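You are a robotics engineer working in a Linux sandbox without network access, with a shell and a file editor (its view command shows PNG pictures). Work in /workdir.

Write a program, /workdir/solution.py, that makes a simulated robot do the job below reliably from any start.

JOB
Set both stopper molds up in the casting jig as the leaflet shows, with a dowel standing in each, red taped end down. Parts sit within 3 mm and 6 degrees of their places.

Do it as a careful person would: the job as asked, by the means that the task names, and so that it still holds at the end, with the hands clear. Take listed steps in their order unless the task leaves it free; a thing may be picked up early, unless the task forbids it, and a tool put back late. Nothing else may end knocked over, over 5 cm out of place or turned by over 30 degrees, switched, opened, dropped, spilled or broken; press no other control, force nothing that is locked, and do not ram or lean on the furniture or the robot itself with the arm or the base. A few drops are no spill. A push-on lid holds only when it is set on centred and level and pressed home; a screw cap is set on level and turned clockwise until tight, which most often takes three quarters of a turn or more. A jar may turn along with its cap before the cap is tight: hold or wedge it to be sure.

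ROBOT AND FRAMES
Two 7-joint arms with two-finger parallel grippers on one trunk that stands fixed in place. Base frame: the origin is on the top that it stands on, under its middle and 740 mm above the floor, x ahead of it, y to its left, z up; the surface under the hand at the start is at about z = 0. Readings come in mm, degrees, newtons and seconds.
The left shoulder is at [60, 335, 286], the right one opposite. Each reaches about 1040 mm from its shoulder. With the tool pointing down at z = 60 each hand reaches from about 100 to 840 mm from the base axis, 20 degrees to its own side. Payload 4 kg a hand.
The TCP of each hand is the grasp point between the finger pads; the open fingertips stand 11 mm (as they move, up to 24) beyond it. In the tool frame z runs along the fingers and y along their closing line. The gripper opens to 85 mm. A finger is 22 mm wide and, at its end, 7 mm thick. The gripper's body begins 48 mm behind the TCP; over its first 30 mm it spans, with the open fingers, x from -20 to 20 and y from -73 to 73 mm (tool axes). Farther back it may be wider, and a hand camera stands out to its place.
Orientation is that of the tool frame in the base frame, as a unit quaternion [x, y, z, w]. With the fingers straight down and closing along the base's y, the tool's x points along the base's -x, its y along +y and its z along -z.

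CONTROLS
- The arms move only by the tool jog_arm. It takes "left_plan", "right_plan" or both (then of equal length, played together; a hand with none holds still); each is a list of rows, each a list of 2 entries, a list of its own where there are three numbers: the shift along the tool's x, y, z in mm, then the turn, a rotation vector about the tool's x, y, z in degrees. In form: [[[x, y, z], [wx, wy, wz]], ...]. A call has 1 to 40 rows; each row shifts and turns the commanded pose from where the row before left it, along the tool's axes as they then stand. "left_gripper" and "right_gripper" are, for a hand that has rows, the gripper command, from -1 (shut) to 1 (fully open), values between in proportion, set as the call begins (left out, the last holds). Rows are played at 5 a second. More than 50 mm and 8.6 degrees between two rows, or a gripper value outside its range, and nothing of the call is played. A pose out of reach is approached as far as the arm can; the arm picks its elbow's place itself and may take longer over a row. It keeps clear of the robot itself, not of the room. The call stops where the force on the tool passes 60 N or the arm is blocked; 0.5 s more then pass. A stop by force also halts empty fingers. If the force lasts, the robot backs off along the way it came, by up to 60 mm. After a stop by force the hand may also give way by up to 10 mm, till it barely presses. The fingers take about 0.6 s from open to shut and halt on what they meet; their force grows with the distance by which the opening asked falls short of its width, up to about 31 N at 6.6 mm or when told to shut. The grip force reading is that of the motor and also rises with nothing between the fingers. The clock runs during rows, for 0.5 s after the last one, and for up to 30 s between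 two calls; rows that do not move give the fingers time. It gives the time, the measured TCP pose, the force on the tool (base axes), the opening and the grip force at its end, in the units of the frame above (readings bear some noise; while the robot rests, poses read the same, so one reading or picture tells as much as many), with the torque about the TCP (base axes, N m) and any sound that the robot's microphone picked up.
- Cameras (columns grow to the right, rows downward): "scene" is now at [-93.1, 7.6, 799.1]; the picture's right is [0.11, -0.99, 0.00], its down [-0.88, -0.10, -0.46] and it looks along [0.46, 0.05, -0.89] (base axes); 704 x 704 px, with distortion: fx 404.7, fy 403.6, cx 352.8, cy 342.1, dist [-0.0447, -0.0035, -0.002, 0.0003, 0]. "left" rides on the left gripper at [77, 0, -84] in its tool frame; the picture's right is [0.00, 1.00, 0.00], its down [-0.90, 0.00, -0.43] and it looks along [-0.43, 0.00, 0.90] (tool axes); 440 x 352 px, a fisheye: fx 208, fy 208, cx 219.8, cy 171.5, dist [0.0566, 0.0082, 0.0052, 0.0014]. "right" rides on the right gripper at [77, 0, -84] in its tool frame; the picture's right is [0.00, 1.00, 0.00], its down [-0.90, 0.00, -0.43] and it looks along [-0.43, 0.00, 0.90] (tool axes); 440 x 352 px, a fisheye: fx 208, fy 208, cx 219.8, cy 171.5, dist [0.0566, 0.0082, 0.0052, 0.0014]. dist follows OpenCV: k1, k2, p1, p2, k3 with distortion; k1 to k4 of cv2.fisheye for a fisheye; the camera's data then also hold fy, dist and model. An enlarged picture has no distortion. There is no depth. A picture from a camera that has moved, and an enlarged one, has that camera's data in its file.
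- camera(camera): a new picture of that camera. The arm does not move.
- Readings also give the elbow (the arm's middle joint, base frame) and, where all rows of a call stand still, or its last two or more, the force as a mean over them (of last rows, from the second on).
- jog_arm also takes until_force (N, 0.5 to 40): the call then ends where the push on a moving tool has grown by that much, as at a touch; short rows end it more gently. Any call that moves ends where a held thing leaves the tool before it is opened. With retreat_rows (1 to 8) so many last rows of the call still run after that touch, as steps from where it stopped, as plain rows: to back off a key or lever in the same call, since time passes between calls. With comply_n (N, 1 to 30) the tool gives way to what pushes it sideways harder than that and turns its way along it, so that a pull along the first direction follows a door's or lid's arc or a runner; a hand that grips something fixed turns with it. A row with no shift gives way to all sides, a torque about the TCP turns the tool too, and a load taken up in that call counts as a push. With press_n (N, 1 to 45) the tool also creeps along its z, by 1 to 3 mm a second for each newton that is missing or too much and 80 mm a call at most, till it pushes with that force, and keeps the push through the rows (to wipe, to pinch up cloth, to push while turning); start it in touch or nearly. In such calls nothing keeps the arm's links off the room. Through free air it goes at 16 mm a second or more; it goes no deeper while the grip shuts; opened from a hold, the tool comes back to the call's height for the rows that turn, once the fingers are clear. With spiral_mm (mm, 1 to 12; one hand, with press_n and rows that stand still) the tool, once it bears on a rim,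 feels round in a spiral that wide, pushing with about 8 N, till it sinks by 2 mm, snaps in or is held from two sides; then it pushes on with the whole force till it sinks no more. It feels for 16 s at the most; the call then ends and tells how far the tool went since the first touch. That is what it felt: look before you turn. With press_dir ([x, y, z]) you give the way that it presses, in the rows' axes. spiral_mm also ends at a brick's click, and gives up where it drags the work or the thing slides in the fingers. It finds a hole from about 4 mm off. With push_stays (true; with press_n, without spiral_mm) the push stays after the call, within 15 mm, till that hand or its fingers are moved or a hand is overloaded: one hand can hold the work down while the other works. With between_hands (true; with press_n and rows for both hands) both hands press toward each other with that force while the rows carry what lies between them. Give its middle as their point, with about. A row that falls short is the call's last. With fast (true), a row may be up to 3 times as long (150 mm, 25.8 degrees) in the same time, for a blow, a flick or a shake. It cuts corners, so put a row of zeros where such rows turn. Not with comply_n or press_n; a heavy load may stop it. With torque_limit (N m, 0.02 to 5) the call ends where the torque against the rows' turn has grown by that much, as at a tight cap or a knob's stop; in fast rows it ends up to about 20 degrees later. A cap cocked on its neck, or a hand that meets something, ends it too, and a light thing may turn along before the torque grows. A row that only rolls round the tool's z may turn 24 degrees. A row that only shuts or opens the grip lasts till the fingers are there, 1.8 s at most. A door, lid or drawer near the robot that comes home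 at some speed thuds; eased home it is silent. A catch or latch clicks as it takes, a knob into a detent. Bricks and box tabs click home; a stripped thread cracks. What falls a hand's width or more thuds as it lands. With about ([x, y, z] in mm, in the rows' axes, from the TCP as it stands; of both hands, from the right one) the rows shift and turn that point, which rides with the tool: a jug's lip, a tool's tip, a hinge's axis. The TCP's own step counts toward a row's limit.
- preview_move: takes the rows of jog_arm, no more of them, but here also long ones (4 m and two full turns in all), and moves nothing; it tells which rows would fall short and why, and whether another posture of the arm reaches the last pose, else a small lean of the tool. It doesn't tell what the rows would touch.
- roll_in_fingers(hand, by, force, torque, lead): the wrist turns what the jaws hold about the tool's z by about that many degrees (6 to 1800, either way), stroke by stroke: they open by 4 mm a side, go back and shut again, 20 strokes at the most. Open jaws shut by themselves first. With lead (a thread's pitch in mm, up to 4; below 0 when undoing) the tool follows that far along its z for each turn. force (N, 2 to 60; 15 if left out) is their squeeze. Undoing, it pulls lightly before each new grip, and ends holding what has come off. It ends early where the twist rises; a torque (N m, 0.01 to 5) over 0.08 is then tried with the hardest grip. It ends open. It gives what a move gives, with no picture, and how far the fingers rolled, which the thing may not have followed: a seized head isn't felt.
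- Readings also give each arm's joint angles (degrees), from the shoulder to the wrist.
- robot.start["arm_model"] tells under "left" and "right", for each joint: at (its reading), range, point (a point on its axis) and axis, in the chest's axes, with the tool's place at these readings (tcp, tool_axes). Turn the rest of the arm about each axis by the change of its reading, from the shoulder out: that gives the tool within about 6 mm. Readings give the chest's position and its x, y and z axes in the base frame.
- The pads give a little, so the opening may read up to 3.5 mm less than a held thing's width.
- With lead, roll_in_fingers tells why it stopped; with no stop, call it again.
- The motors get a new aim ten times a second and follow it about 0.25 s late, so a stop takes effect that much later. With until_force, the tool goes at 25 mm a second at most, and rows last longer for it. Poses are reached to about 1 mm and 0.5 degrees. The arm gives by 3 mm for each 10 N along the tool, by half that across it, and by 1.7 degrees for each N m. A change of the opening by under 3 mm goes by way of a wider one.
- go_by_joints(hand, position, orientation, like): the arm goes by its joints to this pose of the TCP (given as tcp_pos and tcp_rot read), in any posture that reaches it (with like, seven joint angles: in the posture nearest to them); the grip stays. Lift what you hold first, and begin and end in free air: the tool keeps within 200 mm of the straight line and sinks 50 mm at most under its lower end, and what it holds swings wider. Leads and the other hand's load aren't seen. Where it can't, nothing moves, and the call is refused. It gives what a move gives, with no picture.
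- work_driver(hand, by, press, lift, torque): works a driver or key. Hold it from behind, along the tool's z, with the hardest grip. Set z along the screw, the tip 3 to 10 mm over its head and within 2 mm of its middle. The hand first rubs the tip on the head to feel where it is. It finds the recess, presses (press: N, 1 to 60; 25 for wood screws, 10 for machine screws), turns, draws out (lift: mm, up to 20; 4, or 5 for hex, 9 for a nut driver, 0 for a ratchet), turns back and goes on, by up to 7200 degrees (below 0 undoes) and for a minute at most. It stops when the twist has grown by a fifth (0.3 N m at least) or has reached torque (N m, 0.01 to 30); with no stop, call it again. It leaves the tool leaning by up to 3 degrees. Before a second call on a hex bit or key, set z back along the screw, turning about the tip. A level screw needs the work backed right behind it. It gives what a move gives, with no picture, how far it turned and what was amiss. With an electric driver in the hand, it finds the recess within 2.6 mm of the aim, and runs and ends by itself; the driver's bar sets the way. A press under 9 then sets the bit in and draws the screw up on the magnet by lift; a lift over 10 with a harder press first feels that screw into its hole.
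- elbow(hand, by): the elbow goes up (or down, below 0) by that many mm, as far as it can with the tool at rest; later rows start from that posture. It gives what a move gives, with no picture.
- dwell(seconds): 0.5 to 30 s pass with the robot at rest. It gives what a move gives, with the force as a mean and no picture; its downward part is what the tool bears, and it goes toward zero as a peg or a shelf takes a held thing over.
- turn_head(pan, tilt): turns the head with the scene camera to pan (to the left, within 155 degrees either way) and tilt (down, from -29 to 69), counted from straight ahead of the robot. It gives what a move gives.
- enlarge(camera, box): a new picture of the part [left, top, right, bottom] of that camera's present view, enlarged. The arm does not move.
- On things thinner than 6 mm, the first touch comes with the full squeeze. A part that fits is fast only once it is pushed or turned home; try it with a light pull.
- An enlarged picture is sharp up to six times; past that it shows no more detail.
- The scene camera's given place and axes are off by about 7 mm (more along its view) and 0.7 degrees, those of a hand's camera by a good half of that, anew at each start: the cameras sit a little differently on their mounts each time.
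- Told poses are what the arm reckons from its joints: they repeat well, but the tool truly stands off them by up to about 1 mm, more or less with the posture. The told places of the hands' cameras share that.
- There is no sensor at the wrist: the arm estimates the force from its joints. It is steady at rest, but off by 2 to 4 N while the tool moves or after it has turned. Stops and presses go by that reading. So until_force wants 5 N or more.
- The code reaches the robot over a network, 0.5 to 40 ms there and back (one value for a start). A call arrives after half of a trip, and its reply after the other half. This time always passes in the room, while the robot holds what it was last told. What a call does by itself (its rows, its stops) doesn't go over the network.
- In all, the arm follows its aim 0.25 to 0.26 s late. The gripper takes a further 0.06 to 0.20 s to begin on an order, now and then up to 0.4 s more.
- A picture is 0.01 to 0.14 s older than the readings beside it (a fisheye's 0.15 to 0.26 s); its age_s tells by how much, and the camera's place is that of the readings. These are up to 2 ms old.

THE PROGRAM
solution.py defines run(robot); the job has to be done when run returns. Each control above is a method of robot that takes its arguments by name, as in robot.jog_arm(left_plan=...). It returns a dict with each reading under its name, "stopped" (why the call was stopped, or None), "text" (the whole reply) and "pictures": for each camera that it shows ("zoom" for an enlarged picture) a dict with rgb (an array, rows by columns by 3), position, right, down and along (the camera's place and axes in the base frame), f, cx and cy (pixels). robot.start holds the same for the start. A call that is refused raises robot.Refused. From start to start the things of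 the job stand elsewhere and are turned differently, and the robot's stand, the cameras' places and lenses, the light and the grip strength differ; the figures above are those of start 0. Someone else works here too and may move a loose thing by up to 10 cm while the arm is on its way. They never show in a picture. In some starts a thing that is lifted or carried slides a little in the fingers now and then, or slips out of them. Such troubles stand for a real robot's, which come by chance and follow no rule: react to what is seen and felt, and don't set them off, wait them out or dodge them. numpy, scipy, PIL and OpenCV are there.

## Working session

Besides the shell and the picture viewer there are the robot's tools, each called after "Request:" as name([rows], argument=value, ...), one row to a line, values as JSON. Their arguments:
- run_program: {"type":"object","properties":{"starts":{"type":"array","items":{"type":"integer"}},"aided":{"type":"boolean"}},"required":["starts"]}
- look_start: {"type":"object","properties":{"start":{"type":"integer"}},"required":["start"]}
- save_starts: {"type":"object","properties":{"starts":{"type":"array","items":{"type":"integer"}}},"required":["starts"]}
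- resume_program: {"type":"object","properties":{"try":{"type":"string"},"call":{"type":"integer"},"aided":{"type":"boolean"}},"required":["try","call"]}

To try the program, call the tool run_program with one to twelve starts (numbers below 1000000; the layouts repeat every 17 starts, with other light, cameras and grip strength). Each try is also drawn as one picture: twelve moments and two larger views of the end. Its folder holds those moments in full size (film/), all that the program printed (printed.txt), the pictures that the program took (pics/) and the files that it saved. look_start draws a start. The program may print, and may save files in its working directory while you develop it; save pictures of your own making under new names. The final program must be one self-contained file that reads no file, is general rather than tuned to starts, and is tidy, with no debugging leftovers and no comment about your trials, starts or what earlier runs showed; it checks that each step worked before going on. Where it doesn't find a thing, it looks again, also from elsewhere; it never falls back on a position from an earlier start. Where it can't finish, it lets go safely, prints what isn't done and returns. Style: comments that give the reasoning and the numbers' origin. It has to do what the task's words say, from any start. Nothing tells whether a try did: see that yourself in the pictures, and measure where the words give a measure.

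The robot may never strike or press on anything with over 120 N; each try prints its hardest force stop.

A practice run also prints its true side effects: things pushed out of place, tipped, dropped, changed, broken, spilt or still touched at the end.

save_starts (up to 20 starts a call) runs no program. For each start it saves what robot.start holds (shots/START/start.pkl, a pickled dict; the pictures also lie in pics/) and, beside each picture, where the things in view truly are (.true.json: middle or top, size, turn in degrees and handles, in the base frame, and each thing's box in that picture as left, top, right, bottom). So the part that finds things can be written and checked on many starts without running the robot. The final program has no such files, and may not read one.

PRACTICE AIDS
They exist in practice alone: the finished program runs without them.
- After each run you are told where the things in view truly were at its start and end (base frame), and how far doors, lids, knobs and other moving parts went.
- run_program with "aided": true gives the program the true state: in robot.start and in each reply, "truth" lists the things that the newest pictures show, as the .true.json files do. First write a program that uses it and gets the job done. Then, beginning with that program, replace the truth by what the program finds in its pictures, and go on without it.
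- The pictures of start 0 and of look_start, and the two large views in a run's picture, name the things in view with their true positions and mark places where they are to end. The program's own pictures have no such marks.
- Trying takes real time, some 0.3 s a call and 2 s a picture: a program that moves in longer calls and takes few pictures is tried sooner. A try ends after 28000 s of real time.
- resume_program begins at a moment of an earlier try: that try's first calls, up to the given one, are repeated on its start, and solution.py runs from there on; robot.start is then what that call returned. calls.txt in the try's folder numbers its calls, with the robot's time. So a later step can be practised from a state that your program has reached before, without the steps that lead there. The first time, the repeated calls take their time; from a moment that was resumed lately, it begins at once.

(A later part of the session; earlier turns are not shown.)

```bash
cd /workdir && cp solution.py final_candidate_043.py && sed -n 1,520p solution.py
```

```text
"""Sets two stopper molds up in the casting jig.

The leaflet's order is: both rear mold halves, both front halves, the collar, both uprights, the
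bridge bar, and both dowels with their taped ends down.

The parts have about a millimetre of play, and the cameras' told places are off by several.  So
the cameras are first calibrated on the jig, and things are measured by fitting their known edges
to enlarged pictures.  For each step one hand then

  - looks at the part on its way in, takes it, and checks the width between its fingers,
  - measures the part against the jig just above its place, since it may have slid in the fingers,
  - lowers it by touch, lets go only once it is at full depth, and looks whether it sits right.

A part that was moved or has fallen is looked for with the head, then with the hands from several
sides; where it lies awkwardly it is set down anew, or drawn into the open, first.  In the end the
arms go aside and the head checks on all parts.

The file goes from the general to the particular: geometry, shapes, pictures, the robot, what is
known of the table, plans, looking, and last the job itself with run().
"""
import collections
import contextlib
import functools
import itertools
from dataclasses import dataclass

import cv2
import numpy as np
from numpy.linalg import norm
from scipy import ndimage
from scipy.optimize import least_squares
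from scipy.spatial import ConvexHull, cKDTree
from scipy.spatial.transform import Rotation


# ---------------------------------------------------------------------------
# Geometry.  Poses are 4x4 matrices; lengths are in mm and angles in degrees.
# ---------------------------------------------------------------------------

def pose(position=(0, 0, 0), rotation=np.eye(3)):
    T = np.eye(4)
    T[:3, :3], T[:3, 3] = rotation, position
    return T


def shift(x=0.0, y=0.0, z=0.0):
    return pose((x, y, z))


def turn(x=0.0, y=0.0, z=0.0):
    """The turn given by a rotation vector."""
    return pose(rotation=cv2.Rodrigues(np.radians([x, y, z]))[0])


def nudge(v):
    """The pose made of the shift v[:3] and the turn v[3:]."""
    return shift(*v[:3]) @ turn(*v[3:6])


def inverse(T):
    return pose(-T[:3, :3].T @ T[:3, 3], T[:3, :3].T)


def carry(T, points):
    """Points given in the frame T, in the frame in which T is given."""
    return np.asarray(points, float) @ T[:3, :3].T + T[:3, 3]


def rotvec(T):
    return Rotation.from_matrix(T[:3, :3]).as_rotvec(degrees=True)


def moved(T, v):
    """T shifted by v[:3] and turned by v[3:] about its own origin, both in the outer axes."""
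    return pose(T[:3, 3] + v[:3], turn(*v[3:6])[:3, :3] @ T[:3, :3])


def difference(A, B):
    """The v for which moved(B, v) is A."""
    return np.r_[A[:3, 3] - B[:3, 3], rotvec(A @ inverse(B))]


def apart(A, B):
    """Distance and angle between two poses."""
    v = difference(A, B)
    return norm(v[:3]), norm(v[3:])


def between(poses, mm=25.0, degrees=8.0):
    """The poses after the first, with so many between them that no step is larger than that."""
    found = []
    for begin, goal in zip(poses, poses[1:]):
        way = difference(goal, begin)
        count = int(max(norm(way[:3]) / mm, norm(way[3:]) / degrees)) + 1
        found += [moved(begin, way * k / count) for k in range(1, count + 1)]
    return found


def unit(v):
    return v / np.maximum(norm(v, axis=-1, keepdims=True), 1e-9)


def heading(v):
    """The vector's direction as seen from above."""
    return np.degrees(np.arctan2(v[1], v[0]))


def wrap(angle):
    return (angle + 180) % 360 - 180


def corners(xs, ys, zs):
    """All points that can be made of these coordinates: the corners of a box, or a grid."""
    return np.array(list(itertools.product(xs, ys, zs)), float)


class Solid:
    """A convex body, given by its corner points."""

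    def __init__(self, points):
        self.points = np.asarray(points, float)
        planes = np.unique(ConvexHull(self.points).equations.round(5), axis=0)
        self.normals, self.offsets = planes[:, :3], planes[:, 3]

    def distance(self, points):
        """How far points lie outside (below 0: inside); near a corner it errs on the short side."""
        return (points @ self.normals.T + self.offsets).max(-1)

    def hides(self, points, eye, grow):
        """Whether the body, grown by so much, stands between each point and the eye."""
        outside = points @ self.normals.T + self.offsets - grow
        rate = (eye - points) @ self.normals.T
        rate[np.abs(rate) < 1e-9] = 1e-9
        crossing = -outside / rate
        enters = np.where(rate < 0, crossing, 0).max(1).clip(0)
        leaves = np.where(rate > 0, crossing, 1).min(1).clip(None, 1)
        return enters < leaves


def block(xs, ys, zs):
    return Solid(corners(xs, ys, zs))


# ---------------------------------------------------------------------------
# The shapes of the kit.  Each has its origin in the middle of its underside,
# x along its length and z up.
# ---------------------------------------------------------------------------

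class Shape:
    """Convex solids for hiding and touching, and the edges that a camera can see."""

    def __init__(self, name, colour, solids, edges, alike=()):
        self.name, self.colour, self.solids = name, colour, solids
        self.edges = np.array(edges, float)
        self.points = np.vstack([s.points for s in solids])
        self.size = np.ptp(self.points, axis=0)
        self.middle = self.points.min(0) + self.size / 2
        # The turns about its middle after which the shape is the same as before.
        self.symmetries = [np.eye(4)] + [shift(*self.middle) @ turn(*v) @ shift(*-self.middle)
                                         for v in alike]

    def edges_seen_from(self, eye):
        return self.edges

    def solids_seen_from(self, eye):
        """A hand's camera does not see its own housing."""
        return [s for s in self.solids if s.distance(eye) > 8]

    def hides(self, points, eye, grow):
        return np.any([s.hides(points, eye, grow) for s in self.solids_seen_from(eye)], axis=0)

    def cloud(self):
        """Points at most 5 mm apart all over the shape, for checks of clearance."""
        found = []
        for solid in self.solids:
            spans = zip(solid.points.min(0), solid.points.max(0))
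            grid = corners(*[np.linspace(a, b, int((b - a) / 5) + 2) for a, b in spans])
            depth = solid.distance(grid)
            found += [grid[(depth < 0.1) & (depth > -3)], solid.points]
        found = np.vstack(found)
        return found[np.unique((found / 2.5).round(), axis=0, return_index=True)[1]]

    def rests(self):
        """The different ways in which it can lie on a level top, with its middle over the origin.

        The first is the right way up.  Nothing stays standing that is over 7 times as high as wide.
        """
        found = []
        for v in ((0, 0), (90, 0), (-90, 0), (0, 90), (0, -90), (180, 0)):
            size = np.abs(carry(turn(*v), self.size))
            known = [(other @ s)[2, :3] for other in found for s in self.symmetries]
            if size[2] < 7 * size[:2].min() and not any(np.allclose(turn(*v)[2, :3], k) for k in known):
                found.append(shift(z=size[2] / 2) @ turn(*v) @ shift(*-self.middle))
        return found


class Rod(Shape):
    """A round shape: its two long edges lie where the line of sight grazes it."""

    def cloud(self):
        return np.vstack([arc(self.size[0] / 2, z, angles=range(0, 360, 60))
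                          for z in np.arange(0, self.size[2] + 1, 5)])

    def edges_seen_from(self, eye):
        radius = self.size[0] / 2
        graze = np.arccos(min(1, radius / norm(eye[:2])))
        angles = np.arctan2(eye[1], eye[0]) + np.array([-graze, graze])
        sides = [corners([radius * np.cos(a)], [radius * np.sin(a)], [0, self.size[2]]) for a in angles]
        return np.concatenate([self.edges, sides])


@dataclass(eq=False)
class Thing:
    """A shape at a pose in the base frame."""
    shape: Shape
    pose: np.ndarray

    @property
    def middle(self):
        return carry(self.pose, self.shape.middle)

    @property
    def points(self):
        return carry(self.pose, self.shape.points)

    @property
    def length_axis(self):
        return self.pose[:3, np.argmax(self.shape.size)]

    def moved(self, v):
        """Shifted by v[:3], and turned by v[3:] about its middle."""
        return Thing(self.shape, moved(self.pose @ shift(*self.shape.middle), v) @ shift(*-self.shape.middle))


def ring(xs, ys, z):
    """The corners of a level rectangle, in their order round it."""
    return np.array([[xs[0], ys[0], z], [xs[1], ys[0], z], [xs[1], ys[1], z], [xs[0], ys[1], z]], float)


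def span(width, middle=0.0):
    return middle - width / 2, middle + width / 2


def arc(radius, z, x=0.0, y=0.0, angles=range(0, 360, 20)):
    """Points on a level circle."""
    a = np.radians(angles)
    return np.c_[x + radius * np.cos(a), y + radius * np.sin(a), np.full(len(a), z)]


def chain(points):
    return list(zip(points[:-1], points[1:]))


def loop(points):
    return list(zip(points, np.roll(points, -1, axis=0)))


def tube(*rings):
    """The edges round each ring and from each ring to the next."""
    return [e for r in rings for e in loop(r)] + [e for a, b in chain(rings) for e in zip(a, b)]


def plate(name, colour, size, recesses, bores=(), alike=()):
    """A block with a row of recesses (x, y, length, width, floor height) and bores (x, y, diameter)."""
    xs, ys, zs = span(size[0]), span(size[1]), (0, size[2])
    edges = tube(*[ring(xs, ys, z) for z in zs])
    solids, begin = [], xs[0]
    for x, y, length, width, floor in sorted(recesses):
        along, across = span(length, x), span(width, y)
        edges += tube(ring(along, across, floor), ring(along, across, size[2]))
        solids.append(block((begin, along[0]), ys, zs))
        # The side walls reach 1 mm into their neighbours, so that no sight passes between them.
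        wide = span(length + 2, x)
        solids += [block(wide, (ys[0], across[0]), zs), block(wide, (across[1], ys[1]), zs)]
        if floor:
            solids.append(block(wide, ys, (0, floor)))
        begin = along[1]
    solids.append(block((begin, xs[1]), ys, zs))
    edges += [e for x, y, diameter in bores for z in zs for e in loop(arc(diameter / 2, z, x, y))]
    return Shape(name, colour, solids, edges, alike)


# All sizes below were measured in enlarged pictures of the kit, to about 0.2 mm.
MOLD_X, UPRIGHT_X = 48.0, 118.0         # from the jig's middle to a pocket, and to a slot
JIG_TOP, JIG_FLOOR = 24.0, 10.0         # heights of its face, and of the floor of pockets and slots
HALF_TOP, HALF_FLOOR = 46.0, 12.0       # heights of a mold half, and of the floor of its hollow
SHOULDER, TENON_TOP = 100.0, 124.0      # heights on an upright
BAR_HEIGHT = 20.0
DOWEL_LENGTH, TAPE_LENGTH = 170.0, 55.0
SIDES = (-1, 1)
HALF_TURNS = ((0, 0, 180), (180, 0, 0), (0, 180, 0))


def mold_half():
    """A block with chamfers round its top and underside, and half a cone cut out of its +y face."""
    foot, neck = (ring(span(49.8), span(21.8), z) for z in (1, HALF_TOP - 2))
    sole, top = ring(span(47), span(19), 0), ring(span(46), span(18), HALF_TOP)
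    mouth = arc(17.8, HALF_TOP, y=11, angles=np.linspace(186.5, 353.5, 13))
    floor = arc(13.5, HALF_FLOOR, y=10.9, angles=np.linspace(180, 360, 13))
    lips = arc(17.5, HALF_TOP - 2, y=10.9, angles=[180, 360])
    round_back = [3, 0, 1, 2]
    edges = (tube(sole, foot) + list(zip(foot, neck)) + list(zip(neck, top)) + loop(floor)
             + chain(np.r_[floor[:1], lips[:1], neck[round_back], lips[1:], floor[-1:]])
             + loop(np.r_[top[round_back], mouth[::-1]]))
    # The wall is cut into convex wedges, each from a piece of the cone to the nearest corners.
    wedges = (([0, 2], [3, 0]), ([2, 4], [0]), ([4, 6], [0]), ([6], [0, 1]),
              ([6, 8], [1]), ([8, 10], [1]), ([10, 12], [1, 2]))
    solids = [Solid(np.r_[mouth[a], floor[a], foot[c], neck[c], top[c]]) for a, c in wedges]
    base = Solid(np.r_[sole, foot, ring(span(49.8), span(21.8), HALF_FLOOR)])
    return Shape("mold half", "purple", solids + [base], edges)


def upright():
    """A post with a square tenon; both ends are chamfered."""
    body = [ring(span(27), span(17), 0)] + [ring(span(29.9), span(19.9), z) for z in (1, SHOULDER)]
    tenon = [ring(span(w), span(w), z) for w, z in ((14, SHOULDER), (14, TENON_TOP - 2), (10, TENON_TOP))]
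    return Shape("upright", "oak", [Solid(np.vstack(body)), Solid(np.vstack(tenon))],
                 tube(*body) + tube(*tenon), HALF_TURNS[:1])


def dowel():
    """The taped end is at z = 0.  Both ends have a 1 mm chamfer."""
    rings = [arc(3, 0), arc(4, 1), arc(4, DOWEL_LENGTH - 1), arc(3, DOWEL_LENGTH)]
    edges = [e for r in rings + [arc(4, TAPE_LENGTH)] for e in loop(r)]
    return Rod("dowel", "dowel", [Solid(np.vstack(rings))], edges, [(0, 0, a) for a in range(30, 360, 30)])


def leaflet():
    """A 420 x 300 mm sheet that leans at 60 degrees; the origin is under its lower edge."""
    sheet = carry(shift(z=3) @ turn(x=60), ring(span(420), (0, 300), 0))
    return Shape("leaflet", "paper", [Solid(np.r_[sheet, sheet + [0, 10, -3]])], loop(sheet))


HALF, UPRIGHT, DOWEL, LEAFLET = mold_half(), upright(), dowel(), leaflet()
# A leaflet stands on a thin foot and a narrower prop, so a part may fall into the niche on either side.
STAND = Shape("leaflet stand", "card", [block(span(420), (-3, 192), (0, 3)), Solid(
    np.r_[ring(span(252), (20, 180), 0), corners(span(252), [120], [210])])], [])
JIG = plate("jig", "pine", (299.8, 99.8, JIG_TOP),
            [(s * x, 0, length, width, JIG_FLOOR) for s in SIDES
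             for x, length, width in ((MOLD_X, 51.1, 45.1), (UPRIGHT_X, 30.9, 20.9))], alike=HALF_TURNS[:1])
RACK = plate("dowel rack", "pine", (149.9, 89.9, 26), [(s * 40, 22, 31.5, 21.5, 4) for s in SIDES])
RACK_HOLES = [shift(s * 40, -25, 4) for s in SIDES]      # the floors of its two bores
COLLAR = plate("collar", "blue", (155.8, 53.8, 20), [(s * MOLD_X, 0, 51.2, 45.2, 0) for s in SIDES],
               alike=HALF_TURNS)
BAR = plate("bridge bar", "walnut", (275.8, 31.8, BAR_HEIGHT),
            [(s * UPRIGHT_X, 0, 15.5, 15.5, 0) for s in SIDES],
            bores=[(s * MOLD_X, 0, 9.4) for s in SIDES], alike=HALF_TURNS)
# They are looked for in this order, the plainest colours first: what is known cannot be mistaken.
PARTS = [COLLAR, HALF, BAR, UPRIGHT, DOWEL]


def post(radius, heights, x=0.0, y=0.0):
    return Solid(np.vstack([arc(radius, z, x, y, range(0, 360, 30)) for z in heights]))


def fingertip(gap):
    """How far beyond the TCP the fingers end: they swing on 57 mm links, from 11 (open) to 24."""
    return np.sqrt(57.0 ** 2 - (gap / 2 - 6) ** 2) - 33


@functools.lru_cache(maxsize=None)
def hand(gap):
    """The gripper and wrist in the tool frame, measured in pictures of them from two sides."""
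    y, z = gap / 2, fingertip(gap)
    solids = []
    for s in SIDES:
        links = [(x * width, s * b, c) for x in SIDES for width, b, c in (
            (20, y + 1, z - 39), (20, y + 15, z - 39), (14, y + 31, z - 44), (14, y + 31, z - 53),
            (14, 68, -82), (14, 68, -98), (20, 5, -85))]
        pad = block(span(22), (s * y, s * (y + 7)), (z - 38, z))
        backing = block(span(16), (s * (y + 6), s * (y + 14.5)), (z - 40, z - 6))
        solids += [pad, backing, Solid(links)]
    palm = Solid(np.r_[ring(span(40), span(40), -46), ring(span(40), span(84), -78), ring(span(76), span(84), -112)])
    wrist = [post(47, (-355, -110)), block((-54, -30), span(36), (-122, -84))]
    camera = [block((30, 100), span(36), (-118, -74)), block((30, 82), span(94), (-175, -126))]
    return Shape("hand", None, solids + [palm] + wrist + camera, [])


# The robot's own fixed parts: the foot, bracket and pole of the head, and the arms' bases.
TRUNK = Shape("trunk", None, [post(49, (0, 65)), block((-60, 77), span(62), (60, 116)),
                              Solid(np.r_[arc(22, 110, x=-5), arc(22, 720, x=-125)])], [])
ARM_BASE = Shape("arm base", None, [post(52, (0, 200)), post(85, (200, 345))], [])
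# Round the jig, which is screwed to the table: the wall behind the table's edge, 410 mm off, and the
# next workplace to either side, where the head makes out little and a leaflet is the tallest thing.
SURROUNDINGS = [Shape("wall", None, [block(span(3000), (410, 900), (-100, 1200))], [])] + [
    Shape("next workplace", None, [block((s * 640, s * 1640), (-250, 500), (0, 280))], []) for s in SIDES]
# The part of the table that the hands reach, and a little more.
WORK_AREA = block((-160, 750), span(1300), span(10))


# ---------------------------------------------------------------------------
# Pictures.
# ---------------------------------------------------------------------------

# Hue (from, to; degrees) and least saturation of the materials, once the table is made grey:
# the measured ranges with some room.  The sheen on top faces is what sets the low saturations.
COLOURS = {
    "purple": (255, 335, 0.14),
    "blue": (205, 245, 0.35),
    "walnut": (-15, 34, 0.10),
    "oak": (18, 40, 0.25),
    "pine": (25, 52, 0.22),
    "dowel": (-20, 52, 0.17),
    "red": (-25, 18, 0.45),
    "not green": (-165, 70, 0.25),
}
# The woods lie close together (walnut 21, oak 30, pine 36), but keep within these narrower hues.
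WOODS = {"walnut": (-15, 26.3), "oak": (26.3, 32.9), "pine": (31, 52), "dowel": (-20, 52)}


class View:
    """An enlarged picture, which has no distortion, with the camera that took it."""

    def __init__(self, picture, camera):
        self.camera = camera
        self.rgb = picture["rgb"].astype(np.float32)
        self.size = np.array(self.rgb.shape[1::-1])
        self.f, self.centre = picture["f"], np.array([picture["cx"], picture["cy"]])
        self.told = camera.told
        self.robot = [thing for arm in camera.arms for thing in arm.body()]     # as it stood then
        self._likeness = {}

    @property
    def pose(self):
        return self.told @ self.camera.correction

    @property
    def eye(self):
        return self.pose[:3, 3]

    def pixels(self, points):
        """Where points given in the camera's frame appear."""
        return points[..., :2] / np.maximum(points[..., 2:], 5) * self.f + self.centre

    def shows(self, points, border=0):
        uv = self.pixels(points)
        return (points[..., 2] > 10) & ((uv >= border) & (uv <= self.size - 1 - border)).all(-1)

    def rays(self, uv):
        uv = (np.asarray(uv, float) - self.centre) / self.f
        return unit(np.concatenate([uv, np.ones(uv.shape[:-1] + (1,))], -1) @ self.pose[:3, :3].T)

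    def at_height(self, uv, z):
        """The points of height z that lie behind these pixels."""
        rays, eye = self.rays(uv), self.eye
        return eye + rays * (z - eye[2]) / np.minimum(rays[..., 2:], -0.01)

    def mask(self, things):
        """1 where the things appear."""
        mask = np.zeros(self.size[::-1], np.uint8)
        for thing in things:
            T = inverse(self.pose) @ thing.pose
            for solid in thing.shape.solids_seen_from(inverse(T)[:3, 3]):
                points = beyond(carry(T, solid.points), 20)
                if len(points):
                    outline = cv2.convexHull((self.pixels(points) * 16).astype(np.int32))
                    cv2.fillConvexPoly(mask, outline, 1, shift=4)
        return mask

    def hsv(self):
        balanced = cv2.GaussianBlur(self.rgb, (0, 0), 0.8) * self.camera.grey.mean() / self.camera.grey
        return cv2.cvtColor(balanced.astype(np.float32), cv2.COLOR_RGB2HSV)

    def edges(self):
        """Lines one pixel wide, where the tone steps by about a tenth or more."""
        tone = cv2.GaussianBlur(120 * np.log(self.rgb / 40 + 1), (0, 0), 1.5)
        return cv2.Canny(tone.astype(np.uint8), 12, 24, L2gradient=True) > 0

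    def hue_within(self, low, high):
        """By how many degrees each pixel's hue lies within that range."""
        return (high - low) / 2 - np.abs(wrap(self.hsv[..., 0] - (low + high) / 2))

    def likeness(self, colour):
        """For each pixel, 0 to 1: how much it looks like that material."""
        if colour not in self._likeness:
            _, saturation, value = np.moveaxis(self.hsv, 2, 0)
            if colour == "paper":
                # Paper is a third whiter than the table or more, and a light spot on the table a fifth.
                # The opening takes out specks, and the closing fills in the print.
                white = ndimage.grey_closing(ndimage.grey_opening(value * (1 - saturation), 3), 25)
                likeness = (white / self.camera.grey.mean() - 1.2) * 10
            else:
                low, high, least = COLOURS[colour]
                within = self.hue_within(low, high)
                # Near black, grain alone looks saturated.
                saturation = saturation * value / (value + 8)
                likeness = (within / 8 + 0.5).clip(0, 1) * ((saturation / least - 1) * 2 + 0.5).clip(0, 1)
                # A face in shadow shows what it mirrors more than its own colour: it may be anything.
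                likeness = np.maximum(likeness, 0.55 * (5.5 - 10 * value / self.camera.grey.mean()).clip(0, 1))
            self._likeness[colour] = likeness.clip(0, 1).astype(np.float32)
        return self._likeness[colour]


def beyond(points, depth):
    """Points that span what lies deeper than that of the convex body which the given ones span."""
    deep = points[:, 2] > depth
    if deep.all():
        return points
    a, b = points[deep, None], points[None, ~deep]
    cuts = a + (b - a) * (a[..., 2:] - depth) / (a[..., 2:] - b[..., 2:])
    return np.r_[points[deep], cuts.reshape(-1, 3)]


def grown(mask, pixels):
    return cv2.dilate(mask.astype(np.uint8), np.ones((2 * pixels + 1,) * 2, np.uint8)) > 0


def sample(image, uv):
    uv = uv.astype(np.float32)
    return cv2.remap(image, uv[..., 0], uv[..., 1], cv2.INTER_LINEAR, borderMode=cv2.BORDER_REPLICATE)


# ---------------------------------------------------------------------------
# Fitting shapes to the edges in pictures.
# ---------------------------------------------------------------------------
```

Request:
run_program(starts=[114,115,116,117,118,119])

```text
start 114: the program ran to its end; ended at 593 s after 404 calls; force stops 0; side effects: none; picture: runs/043_start114/film.png
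truly, at the start (base frame, mm): mold half middle [180.0, 245.0, 23.0], turned 48.0 degrees; mold half middle [342.0, 250.0, 23.0], turned -100.0 degrees; mold half middle [407.0, 9.0, 23.0], turned -33.0 degrees; mold half middle [399.0, 121.0, 23.0], turned 18.0 degrees; mold collar middle [450.0, 370.0, 10.0], turned 53.0 degrees; upright middle [180.0, -74.0, 62.0], turned 178.0 degrees; taped dowel middle [300.0, -185.0, 89.0], turned -90.0 degrees; upright middle [230.0, -218.0, 62.0], turned -121.0 degrees; taped dowel middle [300.0, -265.0, 89.0], turned -90.0 degrees; bridge bar middle [109.0, -22.0, 10.0], turned -96.0 degrees; leaflet middle [554.0, 30.0, 133.0], turned -90.0 degrees; brass post middle [342.0, -390.0, 93.0], turned -90.0 degrees; long stem middle [342.0, -430.0, 55.0], turned -90.0 degrees; short stem middle [298.0, -410.0, 35.0], turned -90.0 degrees; long stem middle [342.0, -470.0, 55.0], turned -90.0 degrees; short stem middle [298.0, -450.0, 35.0], turned -90.0 degrees
truly, at the end (base frame, mm): mold half middle [295.0, 78.0, 33.0], turned 90.0 degrees; mold half middle [295.0, -18.0, 33.0], turned 90.0 degrees; mold half middle [273.0, -18.0, 33.0], turned -90.0 degrees; mold half middle [273.0, 78.0, 33.0], turned -90.0 degrees; mold collar middle [284.0, 29.0, 34.0], turned -90.0 degrees; upright middle [285.0, 148.0, 72.0], turned -90.0 degrees; taped dowel middle [284.0, 78.0, 107.0], turned -74.0 degrees; upright middle [285.0, -88.0, 72.0], turned 90.0 degrees; taped dowel middle [285.0, -19.0, 107.0], turned -90.0 degrees; bridge bar middle [284.0, 30.0, 120.0], turned -90.0 degrees; red scrap tray middle [280.0, 780.0, 13.0], turned -90.0 degrees; walnut base middle [285.0, -710.0, 13.0], turned -90.0 degrees; raindrop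 middle [193.0, -624.0, 18.0], turned -90.0 degrees; amber pane middle [420.0, 795.0, 52.0], turned -90.0 degrees; raindrop middle [193.0, -568.0, 18.0], turned -90.0 degrees; amber pane middle [365.0, 978.0, 56.0], turned 0.0 degrees
All ten parts are seen at their places.

start 115: the program ran to its end; ended at 862 s after 558 calls; force stops 0; side effects: none; picture: runs/043_start115/film.png
truly, at the start (base frame, mm): mold half middle [234.0, 111.0, 23.0], turned -148.0 degrees; mold half middle [258.0, 226.0, 23.0], turned 145.0 degrees; mold half middle [373.0, 339.0, 23.0], turned -150.0 degrees; mold half middle [240.0, 330.0, 23.0], turned -88.0 degrees; mold collar middle [391.0, 193.0, 10.0], turned 113.0 degrees; upright middle [238.0, -88.0, 62.0], turned -21.0 degrees; taped dowel middle [350.0, -235.0, 89.0], turned -90.0 degrees; upright middle [485.0, -292.0, 62.0], turned 159.0 degrees; taped dowel middle [350.0, -315.0, 89.0], turned -90.0 degrees; bridge bar middle [109.0, -75.0, 10.0], turned 88.0 degrees; leaflet middle [603.0, -14.0, 133.0], turned -97.0 degrees; brass post middle [392.0, -440.0, 93.0], turned -90.0 degrees; long stem middle [392.0, -480.0, 55.0], turned -90.0 degrees; short stem middle [348.0, -460.0, 35.0], turned -90.0 degrees
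truly, at the end (base frame, mm): mold half middle [346.0, -68.0, 33.0], turned 90.0 degrees; mold half middle [324.0, -68.0, 33.0], turned -90.0 degrees; mold half middle [324.0, 28.0, 33.0], turned -90.0 degrees; mold half middle [346.0, 28.0, 33.0], turned 91.0 degrees; mold collar middle [335.0, -20.0, 34.0], turned -89.0 degrees; upright middle [335.0, 98.0, 72.0], turned 91.0 degrees; taped dowel middle [335.0, 28.0, 107.0], turned -90.0 degrees; upright middle [335.0, -138.0, 72.0], turned -90.0 degrees; taped dowel middle [335.0, -68.0, 107.0], turned -90.0 degrees; bridge bar middle [335.0, -20.0, 120.0], turned 90.0 degrees; raindrop middle [243.0, -674.0, 18.0], turned -90.0 degrees; walnut base middle [335.0, -760.0, 13.0], turned -90.0 degrees; lantern roof middle [415.0, 980.0, 138.0], turned -90.0 degrees; raindrop middle [243.0, -618.0, 18.0], turned -90.0 degrees; red scrap tray middle [330.0, 730.0, 13.0], turned -90.0 degrees; thumb nut middle [467.0, 928.0, 131.0], turned -90.0 degrees
right front mold half: the part has slid so that the fingers would be in the way
bridge bar: the part left the fingers
bridge bar: the part left the fingers
bridge bar: the part is not where the hand expected it
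All ten parts are seen at their places.

start 116: the program ran to its end; ended at 755 s after 498 calls; force stops 0; side effects: none; picture: runs/043_start116/film.png
truly, at the start (base frame, mm): mold half middle [339.0, 297.0, 23.0], turned 60.0 degrees; mold half middle [427.0, 28.0, 23.0], turned -157.0 degrees; mold half middle [429.0, 287.0, 23.0], turned -87.0 degrees; mold half middle [161.0, 248.0, 23.0], turned -171.0 degrees; mold collar middle [234.0, 456.0, 10.0], turned -150.0 degrees; upright middle [236.0, -298.0, 62.0], turned 10.0 degrees; taped dowel middle [300.0, -135.0, 89.0], turned -90.0 degrees; upright middle [439.0, -53.0, 62.0], turned -110.0 degrees; taped dowel middle [300.0, -215.0, 89.0], turned -90.0 degrees; bridge bar middle [188.0, -31.0, 10.0], turned 101.0 degrees; leaflet middle [575.0, 71.0, 133.0], turned -89.0 degrees; brass post middle [342.0, -340.0, 93.0], turned -90.0 degrees
truly, at the end (base frame, mm): mold half middle [275.0, 32.0, 33.0], turned -90.0 degrees; mold half middle [274.0, 128.0, 33.0], turned -90.0 degrees; mold half middle [297.0, 32.0, 33.0], turned 90.0 degrees; mold half middle [296.0, 128.0, 33.0], turned 90.0 degrees; mold collar middle [285.0, 80.0, 34.0], turned 90.0 degrees; upright middle [285.0, -38.0, 72.0], turned 89.0 degrees; taped dowel middle [285.0, 128.0, 107.0], turned -82.0 degrees; upright middle [285.0, 198.0, 72.0], turned 90.0 degrees; taped dowel middle [285.0, 32.0, 107.0], turned -73.0 degrees; bridge bar middle [285.0, 80.0, 120.0], turned -90.0 degrees; red scrap tray middle [280.0, 830.0, 13.0], turned -90.0 degrees; walnut base middle [285.0, -660.0, 13.0], turned -90.0 degrees; raindrop middle [193.0, -574.0, 18.0], turned -90.0 degrees; amber pane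 middle [420.0, 845.0, 52.0], turned -90.0 degrees; thumb nut middle [417.0, 1028.0, 131.0], turned -90.0 degrees; lantern roof middle [365.0, 1080.0, 138.0], turned -90.0 degrees
right rear mold half: the part left the fingers
All ten parts are seen at their places.

start 117: the program ran to its end; ended at 680 s after 438 calls; force stops 0; side effects: none; picture: runs/043_start117/film.png
truly, at the start (base frame, mm): mold half middle [87.0, 37.0, 23.0], turned -32.0 degrees; mold half middle [111.0, 133.0, 23.0], turned -160.0 degrees; mold half middle [93.0, 230.0, 23.0], turned -48.0 degrees; mold half middle [104.0, -67.0, 23.0], turned 103.0 degrees; mold collar middle [549.0, 154.0, 10.0], turned -95.0 degrees; upright middle [244.0, -431.0, 62.0], turned 106.0 degrees; taped dowel middle [350.0, -335.0, 89.0], turned -90.0 degrees; upright middle [399.0, -282.0, 62.0], turned 142.0 degrees; taped dowel middle [350.0, -415.0, 89.0], turned -90.0 degrees; bridge bar middle [224.0, -168.0, 10.0], turned -87.0 degrees; leaflet middle [551.0, -181.0, 133.0], turned -90.0 degrees; brass post middle [392.0, -540.0, 93.0], turned -90.0 degrees; long stem middle [392.0, -580.0, 55.0], turned -90.0 degrees; short stem middle [348.0, -560.0, 35.0], turned -90.0 degrees
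truly, at the end (base frame, mm): mold half middle [346.0, -168.0, 33.0], turned 90.0 degrees; mold half middle [324.0, -72.0, 33.0], turned -90.0 degrees; mold half middle [346.0, -72.0, 33.0], turned 90.0 degrees; mold half middle [324.0, -168.0, 33.0], turned -90.0 degrees; mold collar middle [336.0, -120.0, 34.0], turned 90.0 degrees; upright middle [335.0, -238.0, 72.0], turned -90.0 degrees; taped dowel middle [334.0, -168.0, 107.0], turned -91.0 degrees; upright middle [335.0, -2.0, 72.0], turned -90.0 degrees; taped dowel middle [335.0, -72.0, 107.0], turned -90.0 degrees; bridge bar middle [335.0, -120.0, 120.0], turned 90.0 degrees; raindrop middle [243.0, -774.0, 18.0], turned -90.0 degrees; lantern roof middle [415.0, 880.0, 138.0], turned -90.0 degrees; raindrop middle [243.0, -718.0, 18.0], turned -90.0 degrees; lantern frame middle [415.0, 880.0, 107.0], turned -90.0 degrees; brass post middle [392.0, -660.0, 93.0], turned -90.0 degrees; raindrop middle [243.0, -662.0, 18.0], turned -90.0 degrees
right rear mold half: the part is not where the hand expected it
All ten parts are seen at their places.

start 118: the program ran to its end; ended at 606 s after 459 calls; force stops 0; side effects: none; picture: runs/043_start118/film.png
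truly, at the start (base frame, mm): mold half middle [118.0, 254.0, 23.0], turned -140.0 degrees; mold half middle [421.0, -116.0, 23.0], turned 118.0 degrees; mold half middle [167.0, 180.0, 23.0], turned 8.0 degrees; mold half middle [330.0, 278.0, 23.0], turned 166.0 degrees; mold collar middle [574.0, 314.0, 10.0], turned 11.0 degrees; upright middle [169.0, -59.0, 62.0], turned -1.0 degrees; taped dowel middle [350.0, -235.0, 89.0], turned -90.0 degrees; upright middle [275.0, -392.0, 62.0], turned 148.0 degrees; taped dowel middle [350.0, -315.0, 89.0], turned -90.0 degrees; bridge bar middle [241.0, -32.0, 10.0], turned -90.0 degrees; leaflet middle [607.0, 34.0, 133.0], turned -86.0 degrees; brass post middle [392.0, -440.0, 93.0], turned -90.0 degrees; long stem middle [392.0, -480.0, 55.0], turned -90.0 degrees; short stem middle [348.0, -460.0, 35.0], turned -90.0 degrees
truly, at the end (base frame, mm): mold half middle [347.0, 28.0, 33.0], turned 90.0 degrees; mold half middle [346.0, -68.0, 33.0], turned 90.0 degrees; mold half middle [324.0, 28.0, 33.0], turned -90.0 degrees; mold half middle [324.0, -68.0, 33.0], turned -90.0 degrees; mold collar middle [336.0, -20.0, 34.0], turned 90.0 degrees; upright middle [335.0, 98.0, 72.0], turned 90.0 degrees; taped dowel middle [335.0, 28.0, 107.0], turned -90.0 degrees; upright middle [335.0, -138.0, 72.0], turned 90.0 degrees; taped dowel middle [335.0, -68.0, 107.0], turned -90.0 degrees; bridge bar middle [335.0, -19.0, 120.0], turned 90.0 degrees; raindrop middle [243.0, -674.0, 18.0], turned -90.0 degrees; walnut base middle [335.0, -760.0, 13.0], turned -90.0 degrees; raindrop middle [243.0, -618.0, 18.0], turned -90.0 degrees; lantern roof middle [415.0, 980.0, 138.0], turned -90.0 degrees; red scrap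 tray middle [330.0, 730.0, 13.0], turned -90.0 degrees; thumb nut middle [467.0, 928.0, 131.0], turned -90.0 degrees
All ten parts are seen at their places.

start 119: the program ran to its end; ended at 661 s after 425 calls; force stops 0; side effects: none; picture: runs/043_start119/film.png
truly, at the start (base frame, mm): mold half middle [184.0, 180.0, 23.0], turned -45.0 degrees; mold half middle [455.0, 284.0, 23.0], turned -117.0 degrees; mold half middle [449.0, 10.0, 23.0], turned -157.0 degrees; mold half middle [239.0, 415.0, 23.0], turned -42.0 degrees; mold collar middle [381.0, 279.0, 10.0], turned 92.0 degrees; upright middle [302.0, -271.0, 62.0], turned 99.0 degrees; taped dowel middle [350.0, -235.0, 89.0], turned -90.0 degrees; upright middle [460.0, -89.0, 62.0], turned 3.0 degrees; taped dowel middle [350.0, -315.0, 89.0], turned -90.0 degrees; bridge bar middle [156.0, -32.0, 10.0], turned 57.0 degrees; leaflet middle [604.0, -20.0, 133.0], turned -90.0 degrees; brass post middle [392.0, -440.0, 93.0], turned -90.0 degrees; long stem middle [392.0, -480.0, 55.0], turned -90.0 degrees; short stem middle [348.0, -460.0, 35.0], turned -90.0 degrees; long stem middle [392.0, -520.0, 55.0], turned -90.0 degrees; brass post middle [392.0, -560.0, 93.0], turned -90.0 degrees
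truly, at the end (base frame, mm): mold half middle [324.0, -68.0, 33.0], turned -90.0 degrees; mold half middle [346.0, -68.0, 33.0], turned 90.0 degrees; mold half middle [324.0, 28.0, 33.0], turned -90.0 degrees; mold half middle [346.0, 28.0, 33.0], turned 90.0 degrees; mold collar middle [335.0, -20.0, 34.0], turned -90.0 degrees; upright middle [335.0, -138.0, 72.0], turned -90.0 degrees; taped dowel middle [335.0, 28.0, 107.0], turned -90.0 degrees; upright middle [335.0, 98.0, 72.0], turned -90.0 degrees; taped dowel middle [335.0, -67.0, 107.0], turned -90.0 degrees; bridge bar middle [335.0, -19.0, 120.0], turned -90.0 degrees; raindrop middle [243.0, -674.0, 18.0], turned -90.0 degrees; walnut base middle [335.0, -760.0, 13.0], turned -90.0 degrees; raindrop middle [243.0, -618.0, 18.0], turned -90.0 degrees; red scrap tray middle [330.0, 730.0, 13.0], turned -90.0 degrees; thumb nut middle [467.0, 928.0, 131.0], turned -90.0 degrees; brass post middle [392.0, -560.0, 93.0], turned -90.0 degrees
right rear mold half: the part has slid so that the fingers would be in the way
All ten parts are seen at their places.
```

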